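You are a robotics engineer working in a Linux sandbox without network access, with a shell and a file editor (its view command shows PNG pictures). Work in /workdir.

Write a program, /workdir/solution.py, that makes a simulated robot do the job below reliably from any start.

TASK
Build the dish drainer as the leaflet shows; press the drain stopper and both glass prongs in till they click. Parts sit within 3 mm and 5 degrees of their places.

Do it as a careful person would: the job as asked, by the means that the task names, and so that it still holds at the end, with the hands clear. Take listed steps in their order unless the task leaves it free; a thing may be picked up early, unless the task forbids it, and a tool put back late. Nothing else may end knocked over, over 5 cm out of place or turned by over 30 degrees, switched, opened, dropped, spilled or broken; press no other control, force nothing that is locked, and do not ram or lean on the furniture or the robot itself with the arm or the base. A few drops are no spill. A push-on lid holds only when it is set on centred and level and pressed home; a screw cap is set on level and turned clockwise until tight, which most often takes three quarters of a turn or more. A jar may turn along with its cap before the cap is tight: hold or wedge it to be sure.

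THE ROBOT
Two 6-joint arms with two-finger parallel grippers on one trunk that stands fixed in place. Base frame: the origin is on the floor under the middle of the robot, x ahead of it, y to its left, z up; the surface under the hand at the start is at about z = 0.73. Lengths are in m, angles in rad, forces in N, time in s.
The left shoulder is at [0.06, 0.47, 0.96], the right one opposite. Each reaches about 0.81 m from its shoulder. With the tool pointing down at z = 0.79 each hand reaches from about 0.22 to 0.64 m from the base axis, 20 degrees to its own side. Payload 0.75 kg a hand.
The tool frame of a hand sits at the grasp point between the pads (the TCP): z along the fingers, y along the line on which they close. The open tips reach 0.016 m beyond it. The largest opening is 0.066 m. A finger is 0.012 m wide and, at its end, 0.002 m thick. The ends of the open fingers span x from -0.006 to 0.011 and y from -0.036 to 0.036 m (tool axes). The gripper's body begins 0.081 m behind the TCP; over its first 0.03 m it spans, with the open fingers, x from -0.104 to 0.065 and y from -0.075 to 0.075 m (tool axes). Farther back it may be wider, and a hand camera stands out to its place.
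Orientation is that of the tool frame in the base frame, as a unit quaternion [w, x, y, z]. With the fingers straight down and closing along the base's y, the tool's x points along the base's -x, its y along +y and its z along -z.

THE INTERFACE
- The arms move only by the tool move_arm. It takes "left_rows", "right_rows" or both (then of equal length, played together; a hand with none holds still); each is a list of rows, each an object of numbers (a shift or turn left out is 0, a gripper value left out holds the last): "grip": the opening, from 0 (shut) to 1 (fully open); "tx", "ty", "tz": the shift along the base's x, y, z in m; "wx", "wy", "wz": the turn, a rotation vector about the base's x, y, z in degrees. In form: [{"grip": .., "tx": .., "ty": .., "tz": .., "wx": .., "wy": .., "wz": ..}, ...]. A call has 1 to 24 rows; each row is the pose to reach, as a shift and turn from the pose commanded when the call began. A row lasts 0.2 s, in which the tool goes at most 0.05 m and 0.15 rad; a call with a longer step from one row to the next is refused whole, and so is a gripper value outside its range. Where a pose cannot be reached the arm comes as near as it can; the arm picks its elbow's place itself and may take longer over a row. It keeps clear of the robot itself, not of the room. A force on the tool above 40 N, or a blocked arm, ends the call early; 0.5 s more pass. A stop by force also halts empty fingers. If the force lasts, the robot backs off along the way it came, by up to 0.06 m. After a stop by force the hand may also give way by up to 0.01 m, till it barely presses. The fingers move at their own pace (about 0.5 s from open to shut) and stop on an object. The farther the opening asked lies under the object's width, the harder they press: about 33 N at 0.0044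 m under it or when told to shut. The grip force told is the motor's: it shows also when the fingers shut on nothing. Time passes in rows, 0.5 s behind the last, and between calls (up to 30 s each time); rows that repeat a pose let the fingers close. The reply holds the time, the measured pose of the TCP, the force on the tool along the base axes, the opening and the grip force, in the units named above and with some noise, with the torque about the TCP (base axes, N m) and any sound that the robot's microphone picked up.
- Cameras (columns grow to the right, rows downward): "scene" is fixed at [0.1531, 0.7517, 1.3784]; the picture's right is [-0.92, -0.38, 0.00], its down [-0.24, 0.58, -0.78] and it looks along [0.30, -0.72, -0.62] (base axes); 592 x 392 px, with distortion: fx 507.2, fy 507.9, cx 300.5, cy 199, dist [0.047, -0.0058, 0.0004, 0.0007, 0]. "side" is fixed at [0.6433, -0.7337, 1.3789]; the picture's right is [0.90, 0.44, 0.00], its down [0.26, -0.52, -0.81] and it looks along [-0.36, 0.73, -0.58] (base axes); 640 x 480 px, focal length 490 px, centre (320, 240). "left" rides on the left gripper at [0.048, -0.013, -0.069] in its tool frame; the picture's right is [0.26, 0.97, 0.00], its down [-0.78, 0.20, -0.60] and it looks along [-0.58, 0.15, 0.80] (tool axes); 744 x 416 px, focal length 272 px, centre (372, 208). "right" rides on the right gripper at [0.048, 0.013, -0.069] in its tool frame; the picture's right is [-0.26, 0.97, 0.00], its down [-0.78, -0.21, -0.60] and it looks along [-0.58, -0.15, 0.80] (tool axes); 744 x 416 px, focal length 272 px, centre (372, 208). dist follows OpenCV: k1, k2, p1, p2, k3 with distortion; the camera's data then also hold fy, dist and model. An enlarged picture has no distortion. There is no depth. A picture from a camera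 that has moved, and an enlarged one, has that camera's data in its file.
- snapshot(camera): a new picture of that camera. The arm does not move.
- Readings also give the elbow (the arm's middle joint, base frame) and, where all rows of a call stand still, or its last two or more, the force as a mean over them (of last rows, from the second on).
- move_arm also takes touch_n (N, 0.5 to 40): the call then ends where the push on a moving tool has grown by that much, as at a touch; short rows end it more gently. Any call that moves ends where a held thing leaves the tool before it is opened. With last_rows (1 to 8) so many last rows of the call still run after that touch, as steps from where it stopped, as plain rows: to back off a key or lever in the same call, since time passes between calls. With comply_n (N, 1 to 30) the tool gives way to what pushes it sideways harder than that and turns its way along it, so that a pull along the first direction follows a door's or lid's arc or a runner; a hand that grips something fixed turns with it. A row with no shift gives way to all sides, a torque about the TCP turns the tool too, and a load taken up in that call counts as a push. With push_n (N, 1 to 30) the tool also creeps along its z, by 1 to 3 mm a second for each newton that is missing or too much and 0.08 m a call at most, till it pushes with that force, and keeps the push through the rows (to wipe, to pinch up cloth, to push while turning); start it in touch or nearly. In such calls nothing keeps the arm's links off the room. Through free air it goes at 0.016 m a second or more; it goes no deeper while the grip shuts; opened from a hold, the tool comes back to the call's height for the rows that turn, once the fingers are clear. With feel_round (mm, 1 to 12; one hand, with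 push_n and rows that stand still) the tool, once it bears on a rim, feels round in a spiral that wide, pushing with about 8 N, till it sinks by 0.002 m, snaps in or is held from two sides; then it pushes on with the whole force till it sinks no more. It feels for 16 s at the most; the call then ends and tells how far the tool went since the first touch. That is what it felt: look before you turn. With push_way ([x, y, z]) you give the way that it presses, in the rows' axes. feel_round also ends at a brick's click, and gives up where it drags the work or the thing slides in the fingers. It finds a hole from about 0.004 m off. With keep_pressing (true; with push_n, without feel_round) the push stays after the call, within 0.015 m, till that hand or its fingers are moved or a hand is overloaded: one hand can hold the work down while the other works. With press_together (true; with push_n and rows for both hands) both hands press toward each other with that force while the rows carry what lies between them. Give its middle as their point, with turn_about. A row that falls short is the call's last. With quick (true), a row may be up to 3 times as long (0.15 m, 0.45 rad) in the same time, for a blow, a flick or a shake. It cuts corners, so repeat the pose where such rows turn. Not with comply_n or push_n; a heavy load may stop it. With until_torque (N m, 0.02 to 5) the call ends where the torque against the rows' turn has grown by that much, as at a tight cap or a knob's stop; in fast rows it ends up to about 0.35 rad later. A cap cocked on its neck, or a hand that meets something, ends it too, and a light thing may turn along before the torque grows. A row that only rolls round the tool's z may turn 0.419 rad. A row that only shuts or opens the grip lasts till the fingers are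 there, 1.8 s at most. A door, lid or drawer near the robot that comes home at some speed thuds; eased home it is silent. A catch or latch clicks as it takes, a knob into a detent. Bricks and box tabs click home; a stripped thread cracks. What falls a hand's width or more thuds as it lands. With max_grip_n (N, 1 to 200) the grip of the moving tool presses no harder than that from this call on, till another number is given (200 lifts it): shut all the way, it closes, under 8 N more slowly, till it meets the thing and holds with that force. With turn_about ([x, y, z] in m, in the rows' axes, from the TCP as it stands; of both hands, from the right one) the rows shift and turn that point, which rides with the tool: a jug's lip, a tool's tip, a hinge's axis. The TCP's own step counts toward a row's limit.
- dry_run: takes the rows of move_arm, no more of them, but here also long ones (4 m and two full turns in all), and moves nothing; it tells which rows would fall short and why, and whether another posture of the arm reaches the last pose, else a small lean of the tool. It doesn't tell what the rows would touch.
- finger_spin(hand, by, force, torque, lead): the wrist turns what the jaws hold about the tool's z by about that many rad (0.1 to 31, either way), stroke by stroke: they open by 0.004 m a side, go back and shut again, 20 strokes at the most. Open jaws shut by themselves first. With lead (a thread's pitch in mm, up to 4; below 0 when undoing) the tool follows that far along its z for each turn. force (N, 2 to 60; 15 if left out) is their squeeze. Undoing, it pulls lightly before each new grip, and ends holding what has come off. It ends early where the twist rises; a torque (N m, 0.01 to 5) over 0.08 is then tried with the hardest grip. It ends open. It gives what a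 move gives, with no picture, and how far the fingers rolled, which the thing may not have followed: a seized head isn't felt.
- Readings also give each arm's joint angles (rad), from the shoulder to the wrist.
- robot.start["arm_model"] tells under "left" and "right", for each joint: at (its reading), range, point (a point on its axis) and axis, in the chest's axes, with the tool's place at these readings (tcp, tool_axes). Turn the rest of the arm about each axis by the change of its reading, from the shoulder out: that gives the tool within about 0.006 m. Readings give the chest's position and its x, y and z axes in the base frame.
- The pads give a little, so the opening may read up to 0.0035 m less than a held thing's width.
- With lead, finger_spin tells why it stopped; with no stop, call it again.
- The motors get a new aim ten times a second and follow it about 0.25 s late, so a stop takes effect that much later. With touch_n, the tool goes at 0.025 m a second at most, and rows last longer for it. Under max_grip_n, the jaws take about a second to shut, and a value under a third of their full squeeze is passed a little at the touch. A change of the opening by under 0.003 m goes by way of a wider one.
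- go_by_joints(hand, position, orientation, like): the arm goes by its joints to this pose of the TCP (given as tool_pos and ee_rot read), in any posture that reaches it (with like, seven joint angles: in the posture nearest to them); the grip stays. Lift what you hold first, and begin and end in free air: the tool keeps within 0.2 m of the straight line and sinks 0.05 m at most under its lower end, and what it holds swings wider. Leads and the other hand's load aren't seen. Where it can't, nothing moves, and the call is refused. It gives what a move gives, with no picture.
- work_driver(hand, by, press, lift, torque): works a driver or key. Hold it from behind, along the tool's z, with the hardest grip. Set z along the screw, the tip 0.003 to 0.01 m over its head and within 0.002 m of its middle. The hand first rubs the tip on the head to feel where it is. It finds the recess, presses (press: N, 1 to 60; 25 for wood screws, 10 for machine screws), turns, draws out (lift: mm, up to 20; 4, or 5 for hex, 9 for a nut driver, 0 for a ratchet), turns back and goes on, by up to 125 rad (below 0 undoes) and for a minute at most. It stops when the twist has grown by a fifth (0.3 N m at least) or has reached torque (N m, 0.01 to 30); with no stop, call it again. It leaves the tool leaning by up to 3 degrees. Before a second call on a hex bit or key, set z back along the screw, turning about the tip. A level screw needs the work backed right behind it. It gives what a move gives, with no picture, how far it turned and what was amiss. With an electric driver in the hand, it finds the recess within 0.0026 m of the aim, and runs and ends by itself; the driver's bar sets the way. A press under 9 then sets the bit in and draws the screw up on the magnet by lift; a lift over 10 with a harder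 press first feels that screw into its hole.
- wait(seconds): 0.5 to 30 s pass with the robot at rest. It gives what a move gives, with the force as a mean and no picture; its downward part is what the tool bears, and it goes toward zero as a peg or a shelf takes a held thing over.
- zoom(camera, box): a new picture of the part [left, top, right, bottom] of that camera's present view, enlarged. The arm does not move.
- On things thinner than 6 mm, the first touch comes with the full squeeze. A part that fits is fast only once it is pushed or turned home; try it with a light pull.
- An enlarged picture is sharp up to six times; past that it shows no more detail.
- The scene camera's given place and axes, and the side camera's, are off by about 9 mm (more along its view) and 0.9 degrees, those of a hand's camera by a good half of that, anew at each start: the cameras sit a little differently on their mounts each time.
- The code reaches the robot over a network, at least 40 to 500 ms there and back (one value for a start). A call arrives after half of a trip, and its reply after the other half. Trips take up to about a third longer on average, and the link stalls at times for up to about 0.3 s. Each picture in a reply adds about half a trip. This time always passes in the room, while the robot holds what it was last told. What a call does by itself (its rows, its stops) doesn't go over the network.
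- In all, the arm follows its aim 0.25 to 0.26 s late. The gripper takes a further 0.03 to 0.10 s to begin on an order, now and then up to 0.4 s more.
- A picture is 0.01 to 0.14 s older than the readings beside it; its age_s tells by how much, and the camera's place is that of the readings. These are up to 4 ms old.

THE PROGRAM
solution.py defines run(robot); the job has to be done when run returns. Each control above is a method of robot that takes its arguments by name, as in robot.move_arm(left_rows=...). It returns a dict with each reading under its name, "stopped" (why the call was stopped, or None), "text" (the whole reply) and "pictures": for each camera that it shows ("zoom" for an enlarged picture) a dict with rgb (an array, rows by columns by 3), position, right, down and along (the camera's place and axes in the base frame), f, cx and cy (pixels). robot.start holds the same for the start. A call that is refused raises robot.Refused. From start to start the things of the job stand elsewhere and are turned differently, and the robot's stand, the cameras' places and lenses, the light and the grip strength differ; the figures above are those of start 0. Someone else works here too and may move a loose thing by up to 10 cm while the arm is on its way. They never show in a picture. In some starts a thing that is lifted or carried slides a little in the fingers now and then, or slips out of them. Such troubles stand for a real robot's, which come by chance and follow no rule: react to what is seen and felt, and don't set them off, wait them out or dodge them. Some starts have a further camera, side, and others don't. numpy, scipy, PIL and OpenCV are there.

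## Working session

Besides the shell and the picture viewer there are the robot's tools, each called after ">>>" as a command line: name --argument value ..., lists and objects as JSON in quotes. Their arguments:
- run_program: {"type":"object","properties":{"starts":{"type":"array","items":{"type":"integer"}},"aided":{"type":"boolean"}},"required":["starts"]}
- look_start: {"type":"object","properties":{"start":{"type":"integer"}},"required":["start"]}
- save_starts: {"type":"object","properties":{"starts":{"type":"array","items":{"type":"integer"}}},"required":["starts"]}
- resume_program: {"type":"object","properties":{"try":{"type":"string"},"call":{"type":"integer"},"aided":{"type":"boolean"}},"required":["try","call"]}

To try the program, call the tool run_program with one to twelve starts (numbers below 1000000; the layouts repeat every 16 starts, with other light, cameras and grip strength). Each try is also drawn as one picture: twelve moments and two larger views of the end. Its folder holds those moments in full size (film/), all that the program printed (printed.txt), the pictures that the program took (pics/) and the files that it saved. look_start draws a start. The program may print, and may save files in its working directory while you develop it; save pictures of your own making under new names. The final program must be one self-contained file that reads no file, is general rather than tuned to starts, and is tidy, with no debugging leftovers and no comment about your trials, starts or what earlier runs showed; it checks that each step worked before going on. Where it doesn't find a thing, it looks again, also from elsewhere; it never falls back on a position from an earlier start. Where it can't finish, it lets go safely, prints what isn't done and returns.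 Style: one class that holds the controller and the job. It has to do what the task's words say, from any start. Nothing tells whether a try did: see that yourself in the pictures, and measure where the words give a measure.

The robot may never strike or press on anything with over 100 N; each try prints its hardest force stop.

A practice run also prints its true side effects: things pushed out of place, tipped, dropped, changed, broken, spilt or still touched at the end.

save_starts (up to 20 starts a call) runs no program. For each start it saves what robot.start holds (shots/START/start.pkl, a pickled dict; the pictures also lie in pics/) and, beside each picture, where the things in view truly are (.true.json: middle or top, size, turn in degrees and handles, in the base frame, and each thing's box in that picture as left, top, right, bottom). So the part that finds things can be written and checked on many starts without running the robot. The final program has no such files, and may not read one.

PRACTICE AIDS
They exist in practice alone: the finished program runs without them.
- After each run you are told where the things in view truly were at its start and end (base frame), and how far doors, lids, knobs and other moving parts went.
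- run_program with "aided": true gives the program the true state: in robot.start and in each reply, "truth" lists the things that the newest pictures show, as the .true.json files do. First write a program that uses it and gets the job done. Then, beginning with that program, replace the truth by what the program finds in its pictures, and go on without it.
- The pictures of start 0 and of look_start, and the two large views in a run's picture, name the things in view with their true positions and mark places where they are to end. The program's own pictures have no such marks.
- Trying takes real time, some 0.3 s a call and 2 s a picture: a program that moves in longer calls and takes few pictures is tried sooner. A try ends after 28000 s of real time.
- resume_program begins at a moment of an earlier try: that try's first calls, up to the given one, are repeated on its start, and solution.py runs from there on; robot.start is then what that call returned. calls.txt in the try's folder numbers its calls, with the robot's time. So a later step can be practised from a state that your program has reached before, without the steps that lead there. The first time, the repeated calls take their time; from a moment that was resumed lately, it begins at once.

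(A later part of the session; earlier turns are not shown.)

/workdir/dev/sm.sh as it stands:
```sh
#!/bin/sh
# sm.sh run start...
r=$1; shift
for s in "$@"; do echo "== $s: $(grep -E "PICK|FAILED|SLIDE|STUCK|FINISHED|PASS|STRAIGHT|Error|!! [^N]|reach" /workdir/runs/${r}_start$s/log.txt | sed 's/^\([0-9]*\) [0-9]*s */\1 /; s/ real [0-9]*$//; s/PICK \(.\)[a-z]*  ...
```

>>> run_program --starts '[16,18,20,24,25,26]' --aided true

```text
start 16: the program ran to its end; ended at 714 s after 554 calls; force stops 0; side effects: none; picture: runs/021_start16/film.png
truly, at the start (base frame, m): drainer base middle [0.494, -0.008, 0.742], turned -89.0 degrees; drainer rail middle [0.273, 0.077, 0.741], turned -92.0 degrees; drainer rail middle [0.328, -0.156, 0.741], turned -76.0 degrees; plate hoop middle [0.434, 0.403, 0.789], turned -82.0 degrees; plate hoop middle [0.439, 0.365, 0.789], turned -82.0 degrees; plate hoop middle [0.444, 0.327, 0.789], turned -82.0 degrees; plate hoop middle [0.449, 0.29, 0.789], turned -82.0 degrees; plate hoop middle [0.454, 0.252, 0.789], turned -82.0 degrees; cutlery cup middle [0.439, -0.251, 0.775], turned -87.0 degrees; cup divider middle [0.412, -0.374, 0.792], turned -81.0 degrees; glass prong middle [0.618, -0.279, 0.793], turned 99.0 degrees; glass prong middle [0.626, -0.331, 0.793], turned 99.0 degrees; drain stopper middle [0.308, -0.292, 0.743], turned -37.0 degrees; divider rack middle [0.412, -0.374, 0.75], turned -81.0 degrees; prong holder middle [0.622, -0.305, 0.74], turned -81.0 degrees; hoop holder middle [0.444, 0.327, 0.752], turned -82.0 degrees
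truly, at the end (base frame, m): drainer base middle [0.396, 0.035, 0.742], turned -87.0 degrees; drainer rail middle [0.339, 0.078, 0.749], turned -87.0 degrees; drainer rail middle [0.448, 0.084, 0.749], turned -87.0 degrees; plate hoop middle [0.39, 0.146, 0.789], turned -87.0 degrees; plate hoop middle [0.392, 0.113, 0.789], turned -87.0 degrees; plate hoop middle [0.393, 0.081, 0.789], turned -87.0 degrees; plate hoop middle [0.395, 0.049, 0.789], turned -87.0 degrees; plate hoop middle [0.396, 0.019, 0.789], turned -86.0 degrees; cutlery cup middle [0.445, -0.076, 0.783], turned -87.0 degrees; cup divider middle [0.445, -0.076, 0.794], turned -87.0 degrees; glass prong middle [0.369, -0.101, 0.797], turned 153.0 degrees; glass prong middle [0.366, -0.051, 0.797], turned 153.0 degrees; drain stopper middle [0.327, -0.078, 0.754], turned -59.0 degrees; divider rack middle [0.413, -0.374, 0.75], turned -81.0 degrees; hoop holder middle [0.444, 0.326, 0.752], turned -82.0 degrees; prong holder middle [0.621, -0.305, 0.74], turned -80.0 degrees

start 18: the program ran to its end; ended at 665 s after 558 calls; force stops 0; side effects: none; picture: runs/021_start18/film.png
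truly, at the start (base frame, m): drainer base middle [0.539, -0.027, 0.742], turned -91.0 degrees; drainer rail middle [0.377, 0.106, 0.741], turned -102.0 degrees; drainer rail middle [0.399, -0.14, 0.741], turned -88.0 degrees; plate hoop middle [0.502, 0.349, 0.789], turned -63.0 degrees; plate hoop middle [0.519, 0.315, 0.789], turned -63.0 degrees; plate hoop middle [0.536, 0.282, 0.789], turned -63.0 degrees; plate hoop middle [0.554, 0.248, 0.789], turned -63.0 degrees; plate hoop middle [0.571, 0.214, 0.789], turned -63.0 degrees; cutlery cup middle [0.405, -0.325, 0.775], turned 10.0 degrees; cup divider middle [0.506, -0.375, 0.792], turned -97.0 degrees; glass prong middle [0.579, -0.29, 0.793], turned 112.0 degrees; glass prong middle [0.598, -0.338, 0.793], turned 112.0 degrees; drain stopper middle [0.448, -0.231, 0.743], turned -64.0 degrees; press knob middle [0.398, 0.715, 0.738], turned 90.0 degrees; short mould wall middle [0.501, 0.735, 0.767], turned -90.0 degrees; divider rack middle [0.506, -0.375, 0.75], turned -97.0 degrees
truly, at the end (base frame, m): drainer base middle [0.437, -0.03, 0.742], turned -88.0 degrees; drainer rail middle [0.381, 0.015, 0.749], turned -88.0 degrees; drainer rail middle [0.491, 0.019, 0.749], turned -88.0 degrees; plate hoop middle [0.436, -0.015, 0.789], turned -88.0 degrees; plate hoop middle [0.434, 0.081, 0.789], turned -88.0 degrees; plate hoop middle [0.434, 0.048, 0.789], turned -88.0 degrees; plate hoop middle [0.436, 0.017, 0.789], turned -88.0 degrees; plate hoop middle [0.438, -0.047, 0.789], turned -87.0 degrees; cutlery cup middle [0.484, -0.142, 0.783], turned -88.0 degrees; cup divider middle [0.483, -0.142, 0.794], turned -88.0 degrees; glass prong middle [0.407, -0.165, 0.797], turned 121.0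 degrees; glass prong middle [0.405, -0.115, 0.797], turned 129.0 degrees; drain stopper middle [0.366, -0.141, 0.754], turned -59.0 degrees; divider rack middle [0.504, -0.375, 0.75], turned -97.0 degrees; hoop holder middle [0.537, 0.281, 0.752], turned -63.0 degrees; prong holder middle [0.588, -0.314, 0.74], turned -66.0 degrees

start 20: the program ran to its end; ended at 915 s after 674 calls; force stops 0; side effects: none; picture: runs/021_start20/film.png
truly, at the start (base frame, m): drainer base middle [0.536, 0.055, 0.742], turned -85.0 degrees; drainer rail middle [0.37, 0.335, 0.741], turned -70.0 degrees; drainer rail middle [0.359, -0.008, 0.741], turned -80.0 degrees; plate hoop middle [0.568, 0.433, 0.789], turned -86.0 degrees; plate hoop middle [0.57, 0.395, 0.789], turned -86.0 degrees; plate hoop middle [0.572, 0.357, 0.789], turned -86.0 degrees; plate hoop middle [0.575, 0.319, 0.789], turned -86.0 degrees; plate hoop middle [0.577, 0.281, 0.789], turned -86.0 degrees; cutlery cup middle [0.482, -0.206, 0.775], turned -108.0 degrees; cup divider middle [0.369, -0.18, 0.792], turned -80.0 degrees; glass prong middle [0.599, -0.208, 0.793], turned 87.0 degrees; glass prong middle [0.596, -0.26, 0.793], turned 87.0 degrees; drain stopper middle [0.705, -0.34, 0.743], turned -32.0 degrees; divider rack middle [0.369, -0.18, 0.75], turned -80.0 degrees; press knob middle [0.398, 0.765, 0.738], turned 90.0 degrees; short mould wall middle [0.502, 0.785, 0.767], turned -90.0 degrees
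truly, at the end (base frame, m): drainer base middle [0.439, 0.069, 0.742], turned -82.0 degrees; drainer rail middle [0.487, 0.123, 0.749], turned 98.0 degrees; drainer rail middle [0.378, 0.107, 0.749], turned -82.0 degrees; plate hoop middle [0.424, 0.179, 0.789], turned -81.0 degrees; plate hoop middle [0.427, 0.147, 0.789], turned -82.0 degrees; plate hoop middle [0.431, 0.118, 0.789], turned -82.0 degrees; plate hoop middle [0.436, 0.083, 0.789], turned -82.0 degrees; plate hoop middle [0.44, 0.052, 0.789], turned -82.0 degrees; cutlery cup middle [0.497, -0.037, 0.783], turned -82.0 degrees; cup divider middle [0.497, -0.037, 0.794], turned 98.0 degrees; glass prong middle [0.417, -0.019, 0.797], turned 97.0 degrees; glass prong middle [0.423, -0.069, 0.797], turned 98.0 degrees; drain stopper middle [0.38, -0.049, 0.754], turned -48.0 degrees; hoop holder middle [0.571, 0.357, 0.752], turned -86.0 degrees; divider rack middle [0.366, -0.18, 0.75], turned -80.0 degrees; prong holder middle [0.599, -0.235, 0.74], turned -94.0 degrees
Setback: the hoop slipped out of the fingers
Setback: the hoop slipped out of the fingers

start 24: the program ran to its end; ended at 837 s after 529 calls; force stops 0; side effects: none; picture: runs/021_start24/film.png
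truly, at the start (base frame, m): drainer base middle [0.468, -0.022, 0.742], turned -89.0 degrees; drainer rail middle [0.299, 0.111, 0.741], turned -80.0 degrees; drainer rail middle [0.328, -0.118, 0.741], turned -90.0 degrees; plate hoop middle [0.498, 0.407, 0.789], turned -96.0 degrees; plate hoop middle [0.495, 0.369, 0.789], turned -96.0 degrees; plate hoop middle [0.491, 0.331, 0.789], turned -96.0 degrees; plate hoop middle [0.487, 0.293, 0.789], turned -96.0 degrees; plate hoop middle [0.484, 0.255, 0.789], turned -96.0 degrees; cutlery cup middle [0.338, -0.343, 0.775], turned -115.0 degrees; cup divider middle [0.435, -0.385, 0.792], turned -97.0 degrees; glass prong middle [0.568, -0.276, 0.793], turned 91.0 degrees; glass prong middle [0.568, -0.328, 0.793], turned 91.0 degrees; drain stopper middle [0.283, -0.251, 0.743], turned -162.0 degrees; hoop holder middle [0.491, 0.331, 0.752], turned -96.0 degrees; divider rack middle [0.435, -0.385, 0.75], turned -97.0 degrees; prong holder middle [0.568, -0.302, 0.74], turned -89.0 degrees
truly, at the end (base frame, m): drainer base middle [0.381, 0.036, 0.742], turned -89.0 degrees; drainer rail middle [0.325, 0.082, 0.749], turned -89.0 degrees; drainer rail middle [0.435, 0.085, 0.749], turned -89.0 degrees; plate hoop middle [0.378, 0.147, 0.789], turned -89.0 degrees; plate hoop middle [0.381, 0.051, 0.789], turned -89.0 degrees; plate hoop middle [0.379, 0.115, 0.789], turned -89.0 degrees; plate hoop middle [0.38, 0.083, 0.789], turned -89.0 degrees; plate hoop middle [0.381, 0.019, 0.789], turned -88.0 degrees; cutlery cup middle [0.427, -0.076, 0.783], turned -89.0 degrees; cup divider middle [0.427, -0.076, 0.794], turned -89.0 degrees; glass prong middle [0.35, -0.098, 0.797], turned 121.0 degrees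; glass prong middle [0.349, -0.048, 0.797], turned 151.0 degrees; drain stopper middle [0.309, -0.074, 0.754], turned 174.0 degrees; divider rack middle [0.437, -0.385, 0.75], turned -97.0 degrees; hoop holder middle [0.491, 0.331, 0.752], turned -95.0 degrees; prong holder middle [0.567, -0.302, 0.74], turned -90.0 degrees

start 25: the program ran to its end; ended at 782 s after 580 calls; force stops 0; side effects: none; picture: runs/021_start25/film.png
truly, at the start (base frame, m): drainer base middle [0.488, -0.054, 0.742], turned -88.0 degrees; drainer rail middle [0.302, 0.19, 0.741], turned 75.0 degrees; drainer rail middle [0.313, -0.098, 0.741], turned 112.0 degrees; plate hoop middle [0.439, 0.314, 0.789], turned -93.0 degrees; plate hoop middle [0.437, 0.276, 0.789], turned -93.0 degrees; plate hoop middle [0.435, 0.238, 0.789], turned -93.0 degrees; plate hoop middle [0.433, 0.2, 0.789], turned -93.0 degrees; plate hoop middle [0.431, 0.162, 0.789], turned -93.0 degrees; cutlery cup middle [0.45, -0.299, 0.775], turned -168.0 degrees; cup divider middle [0.519, -0.447, 0.792], turned -73.0 degrees; glass prong middle [0.548, -0.263, 0.793], turned 90.0 degrees; glass prong middle [0.548, -0.315, 0.793], turned 90.0 degrees; drain stopper middle [0.383, -0.345, 0.743], turned -88.0 degrees; hoop holder middle [0.435, 0.238, 0.752], turned -93.0 degrees; prong holder middle [0.548, -0.289, 0.74], turned -90.0 degrees
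truly, at the end (base frame, m): drainer base middle [0.389, -0.053, 0.742], turned -89.0 degrees; drainer rail middle [0.442, -0.005, 0.749], turned -89.0 degrees; drainer rail middle [0.333, -0.007, 0.749], turned 91.0 degrees; plate hoop middle [0.387, 0.058, 0.789], turned -89.0 degrees; plate hoop middle [0.387, -0.04, 0.789], turned 91.0 degrees; plate hoop middle [0.388, 0.026, 0.789], turned -89.0 degrees; plate hoop middle [0.388, -0.006, 0.789], turned -89.0 degrees; plate hoop middle [0.388, -0.07, 0.789], turned -88.0 degrees; cutlery cup middle [0.433, -0.165, 0.783], turned 91.0 degrees; cup divider middle [0.433, -0.164, 0.794], turned 91.0 degrees; glass prong middle [0.356, -0.138, 0.797], turned 121.0 degrees; glass prong middle [0.356, -0.188, 0.797], turned 91.0 degrees; drain stopper middle [0.316, -0.163, 0.754], turned -92.0 degrees; divider rack middle [0.52, -0.447, 0.75], turned -73.0 degrees; hoop holder middle [0.434, 0.238, 0.752], turned -93.0 degrees; prong holder middle [0.548, -0.289, 0.74], turned -90.0 degrees
Setback: the cup is not where it was

start 26: the program ran to its end; ended at 814 s after 475 calls; force stops 0; side effects: none; picture: runs/021_start26/film.png
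truly, at the start (base frame, m): drainer base middle [0.571, 0.01, 0.742], turned -89.0 degrees; drainer rail middle [0.419, 0.261, 0.741], turned -96.0 degrees; drainer rail middle [0.386, -0.091, 0.741], turned -91.0 degrees; plate hoop middle [0.604, 0.447, 0.789], turned -118.0 degrees; plate hoop middle [0.586, 0.413, 0.789], turned -118.0 degrees; plate hoop middle [0.568, 0.38, 0.789], turned -118.0 degrees; plate hoop middle [0.55, 0.346, 0.789], turned -118.0 degrees; plate hoop middle [0.532, 0.313, 0.789], turned -118.0 degrees; cutlery cup middle [0.437, -0.345, 0.775], turned 45.0 degrees; cup divider middle [0.549, -0.297, 0.792], turned -73.0 degrees; glass prong middle [0.709, -0.201, 0.793], turned 91.0 degrees; glass prong middle [0.71, -0.253, 0.793], turned 91.0 degrees; drain stopper middle [0.48, -0.244, 0.743], turned 84.0 degrees; hoop holder middle [0.568, 0.38, 0.752], turned -118.0 degrees; divider rack middle [0.549, -0.297, 0.75], turned -73.0 degrees
truly, at the end (base frame, m): drainer base middle [0.571, 0.01, 0.742], turned -89.0 degrees; drainer rail middle [0.516, 0.056, 0.749], turned 91.0 degrees; drainer rail middle [0.382, -0.09, 0.741], turned -91.0 degrees; plate hoop middle [0.604, 0.447, 0.789], turned -118.0 degrees; plate hoop middle [0.586, 0.413, 0.789], turned -118.0 degrees; plate hoop middle [0.568, 0.38, 0.789], turned -118.0 degrees; plate hoop middle [0.55, 0.346, 0.789], turned -118.0 degrees; plate hoop middle [0.532, 0.313, 0.789], turned -118.0 degrees; cutlery cup middle [0.437, -0.345, 0.775], turned 45.0 degrees; cup divider middle [0.549, -0.297, 0.792], turned -73.0 degrees; glass prong middle [0.709, -0.201, 0.793], turned 91.0 degrees; glass prong middle [0.71, -0.253, 0.793], turned 91.0 degrees;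 drain stopper middle [0.498, -0.1, 0.754], turned 78.0 degrees; hoop holder middle [0.568, 0.38, 0.752], turned -118.0 degrees; divider rack middle [0.549, -0.297, 0.75], turned -73.0 degrees
Setback: the fingers do not get to the base
Setback: the base is not where it was
Setback: the rail is not where it was
Not fitted: rail, hoop, hoop, hoop, hoop, hoop, cup, divider, prong, prong
```

```bash
cd /workdir/dev; python3 t18.py '021'; grep -h "TOPS" ../runs/021_*/log.txt; grep -h WIGGLE ../runs/021_start{16,25}/log.txt | cut -d' ' -f5- ; ./sm.sh 021 16 18 20 24 25 26
```

```text
021_start16 rails -0.1 [-1.1 -0.  -0.   0.  -2. ]  2 00 000 0002 00002
021_start18 rails -1.0 [-0.   0.9  0.  -0.   0. ]  0 02 000 0000 00000
021_start20 rails -0.5 [-0.6 -0.5 -3.2  0.2 -0.6]  0 00 004 0041 00400
021_start24 rails -1.5 [0.5 0.5 0.5 0.5 0.5]  1 02 001 0000 00000
021_start25 rails -1.0 [ 0.  0.  0.  2. -0.]  1 02 000 0003 00020 00030
0 22 0.29 | 1 0  | 2 1 1.95 | 3 1 1.99 | 4 1 3.18 | 5 0  | -0.8120522765285202 0.4995993912801209
601 780s TOPS [-0.1 0.1 -5.7 0.2 0.7] [-0.2 -1.4] [0.5 0.3 0.3 0.1 0.9]
625 822s TOPS [-0.2 -0.0 -5.6 0.3 0.5] [-0.5 -1.5] [1.0 0.2 0.2 0.0 0.7]
649 868s TOPS [-0.3 -0.0 -5.5 0.4 0.5] [-0.8 -1.6] [1.2 0.2 0.5 0.2 0.9]
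WIGGLE [-0.1 0.2 -0.1][-0.1 -0.2 2.2] -1.0 0.0109
WIGGLE [0.2 0.1 -0.2][0.4 -0.3 2.0] -0.5 0.0109
WIGGLE [-0.3 -0.4 0.0][-0.1 -0.0 2.1] -0.6 0.0109
WIGGLE [-1.1 0.6 0.2][0.3 -0.4 1.7] -1.6 0.0109
WIGGLE [-0.4 0.5 0.4][0.2 -0.3 2.0] -1.4 0.0109
WIGGLE [-0.2 0.8 0.5][0.1 -0.0 1.9] -0.0 0.0109
WIGGLE [0.8 0.0 0.2][0.2 -0.6 2.1] -0.0 0.0109
WIGGLE [0.2 -0.5 0.2][0.3 -0.3 2.2] 0.2 0.0109
WIGGLE [-0.1 -2.1 4.4][0.4 -0.1 1.9] 1.1 0.0109
WIGGLE [-0.8 -0.2 0.1][0.6 -0.3 2.7] 0.7 0.0112
== 16: 12 sR5/0|48 rL5/0|90 SLIDE L [-24 10]|106 rL35/0|148 SLIDE L [-80 27]|166 hL0/0|211 hL0/0|255 hL0/0|297 hL5/0|338 hL15/0|379 cR5/0|418 dR15/0|466 pR15/0|508 pR15/0|554 FINISHED real 1316 cpu 52|
== 18: 12 sR0/0|49 rL25/0|88 rR15/0|99 SLIDE L [-98 -74]|150 SLIDE L [-15 64]|167 hL10/0|211 hL15/0|251 hL25/0|296 hL35/19|345 hL45/19|385 cR0/0|422 dR5/0|469 pR5/0|507 pR5/0|558 FINISHED real 1325 cpu 54|
== 20: 12 sR30/0|49 rL5/0|91 SLIDE L [-67 8]|107 rL10/0|149 SLIDE L [-45 -4]|168 hL0/0|212 hL0/0|222 FAILED the hoop slipped out of the fingers|235 hL0/0|275 hL0/0|316 hL5/0|326 !! stopped in row 10 (left hand): the held thing left th|326 FAILED the hoop slipped out of the fingers|338 hL5/0|384 hL20/0|428 cR25/0|470 dR40/0|519 pR10/0|557 pR20/0|601 STRAIGHT|625 STRAIGHT|649 STRAIGHT|674 FINISHED real 1669 cpu 75|
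== 24: 12 sR5/0|48 rL5/0|87 rL30/0|127 SLIDE L [-88 57]|144 hL0/0|186 hL0/0|229 hL0/0|271 hL5/0|312 hL15/0|358 cR0/0|398 dR10/0|445 pR0/0|484 pR5/0|529 FINISHED real 1423 cpu 52|
== 25: 12 sR0/0|49 rL20/0|90 SLIDE R [-76 1]|107 rL25/0|139 STUCK [1.8 -0.9 15.3]|167 SLIDE R [-31 2]|184 hL0/0|226 hL10/0|268 hL20/0|309 hL30/19|353 hL45/19|396 cR5/0|401 FAILED the cup is not where it was|407 cR0/0|448 dR5/0|493 pR0/0|531 pR0/0|580 FINISHED real 1454 cpu 56|
== 26: 12 sR10/0|51 rL25/0|93 SLIDE L [-52 63]|106 FAILED the fingers do not get to the base|106 SLIDE L [-56 62]|114 FAILED the base is not where it was|121 rL35/60|171 rL35/60|221 rL35/60|270 rL35/60|322 rL35/60|330 FAILED the rail is not where it was|344 rL35/60|397 rR20/0|442 rR25/0|475 FINISHED real 1330 cpu 86|
```

```bash
cd /workdir/dev; W=150; awk '$1>=93 && $1<=171' ../runs/021_start26/log.txt | sed 's/^\([0-9]*\) [0-9]*s */\1 /' | awk '!/confirm base True/ || $1<121' | cut -c1-150
```

```text
93 confirm base True [-0.2 -0.8 -0.1][0.0 -0.0 -0.0] bao:0.59/89 baf:0.82/93 rao:0.87/439 raf:0.82/284
93 END rail True rao:0.87/440 raf:0.82/282 [0.5 0.1] err [0.1 0.5 0.1] tilt 0.2/0
93 SLIDE L [-52 63] at [-97.0 -103.0 26.0]
97 confirm base True [3.9 0.1 -0.0][0.0 0.0 0.2] baf:0.80/245 raf:0.86/292 stf:0.82/107
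99 confirm base True [0.7 0.1 -0.1][0.0 -0.0 0.1] baf:0.83/112 raf:0.84/167 stf:0.82/107
100 steer [-2.5 1.5 -2.8][-0.2 -0.1 -0.2] push None F [-4 2 4]
102 steer [1.9 -0.1 5.7][-0.3 -0.6 -0.1] push None F [-18 17 12]
103 steer [2.0 -0.2 5.7][-0.3 -0.5 0.1] push None F [-18 18 12]
105 grip 0.0160 0.016
106 FAILED the fingers do not get to the base
106 SLIDE L [-56 62] at [-103.0 -103.0 26.0]
109 confirm base True [-4.5 2.6 -0.2][-0.0 -0.0 0.1] baf:0.69/114 raf:0.77/131
111 confirm base False [-0.7 -0.3 -727.1][-0.0 0.0 -0.1] baf:0.86/86 raf:0.09/125
113 grip 0.0166 0.0166
114 FAILED the base is not where it was
116 watch left True cam-target [-163 107 273]
118 watch left True cam-target [-91 179 273]
120 watch right True cam-target [-99 -186 255]
121 find base True [0.574 0.011 0.727] -90 table 
121 PICK rail L35/60 real 339
124 confirm rail True [0.5 -1.5 -0.1][-0.0 -0.0 -0.5] raf:0.86/178
126 confirm rail True [1.0 -0.5 -0.0][0.0 0.0 0.1] raf:0.86/176
127 steer [-0.2 -0.2 0.1][-0.3 0.1 -0.1] push None F [-12 14 5]
129 steer [0.7 0.5 2.2][-0.2 0.1 0.1] push None F [-11 16 9]
131 grip 0.0000 0.023
133 held  raf:0.67/188 inhand [0.3 2.7 -0.3][0.1 0.5 -0.4] err [-2.9 -0.0 0.0] tilt 0.6/0
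133 PLACE rail left [386 -91 0]
135 watch right True cam-target [136 -75 191]
137 held [1.6 -1.9 107.5][0.0 0.8 0.2] raf:0.73/187 rah:0.74/184 inhand [0.2 0.0 -0.2][-0.3 0.1 -0.3] err [-2.6 1.1 -0.5] tilt 0.8/0
139 steer [-1.7 1.5 19.4][0.1 0.3 -0.1] push None F [-9 12 6]
140 steer [-0.4 0.0 15.7][0.0 0.2 0.0] push None F [-10 14 6]
141 steer [0.6 -0.6 15.3][-0.1 -0.3 0.0] push None F [-5 7 5]
143 held [0.4 -0.8 14.8][0.0 -0.6 -0.2] raf:0.78/187 rao:0.85/374 inhand [-0.3 0.2 0.3][-0.1 -0.2 0.1] err [-3.1 0.3 -0.2] tilt 0.6/1
144 steer [-1.2 -1.3 9.7][-0.1 -0.2 -0.4] push None F [-8 9 5]
145 steer [-0.2 -0.1 7.2][-0.0 0.0 -0.2] push None F [-6 7 6]
147 held [-0.4 0.0 7.2][-0.1 -0.1 -0.3] raf:0.78/188 rao:0.73/375 inhand [-0.0 0.1 0.0][0.0 -0.0 0.1] err [-2.8 0.3 0.2] tilt 0.1/1
148 steer [0.3 -0.5 4.3][-0.2 0.2 0.2] push None F [-5 6 6]
149 steer [2.5 -0.6 3.3][-0.1 -0.6 0.3] push None F [-5 6 4]
150 steer [0.2 -0.6 2.5][-0.2 -0.0 0.1] push None F [-4 1 3]
151 steer [-0.8 0.5 -0.4][0.0 0.2 -0.2] push 0.0 F [-10 11 7]
152 steer [-0.4 0.4 -0.3][-0.0 0.1 -0.2] push 0.0 F [-4 6 7]
154 grip 0.0380 0.038
157 watch right True cam-target [-100 -79 320]
159 watch right True cam-target [-112 81 304]
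163 watch left True cam-target [97 243 214]
164 find rail True [0.385 -0.092 0.727] 88 table err [-1.6 -0.5 0.0] tilt 0.0/0
165 watch right True cam-target [-94 35 230]
168 watch right True cam-target [21 -97 228]
170 watch left True cam-target [84 212 101]
171 find rail True [0.386 -0.092 0.727] 88 table err [-1.5 -0.4 0.0] tilt 0.0/0
171 PICK rail L35/60 real 499
```

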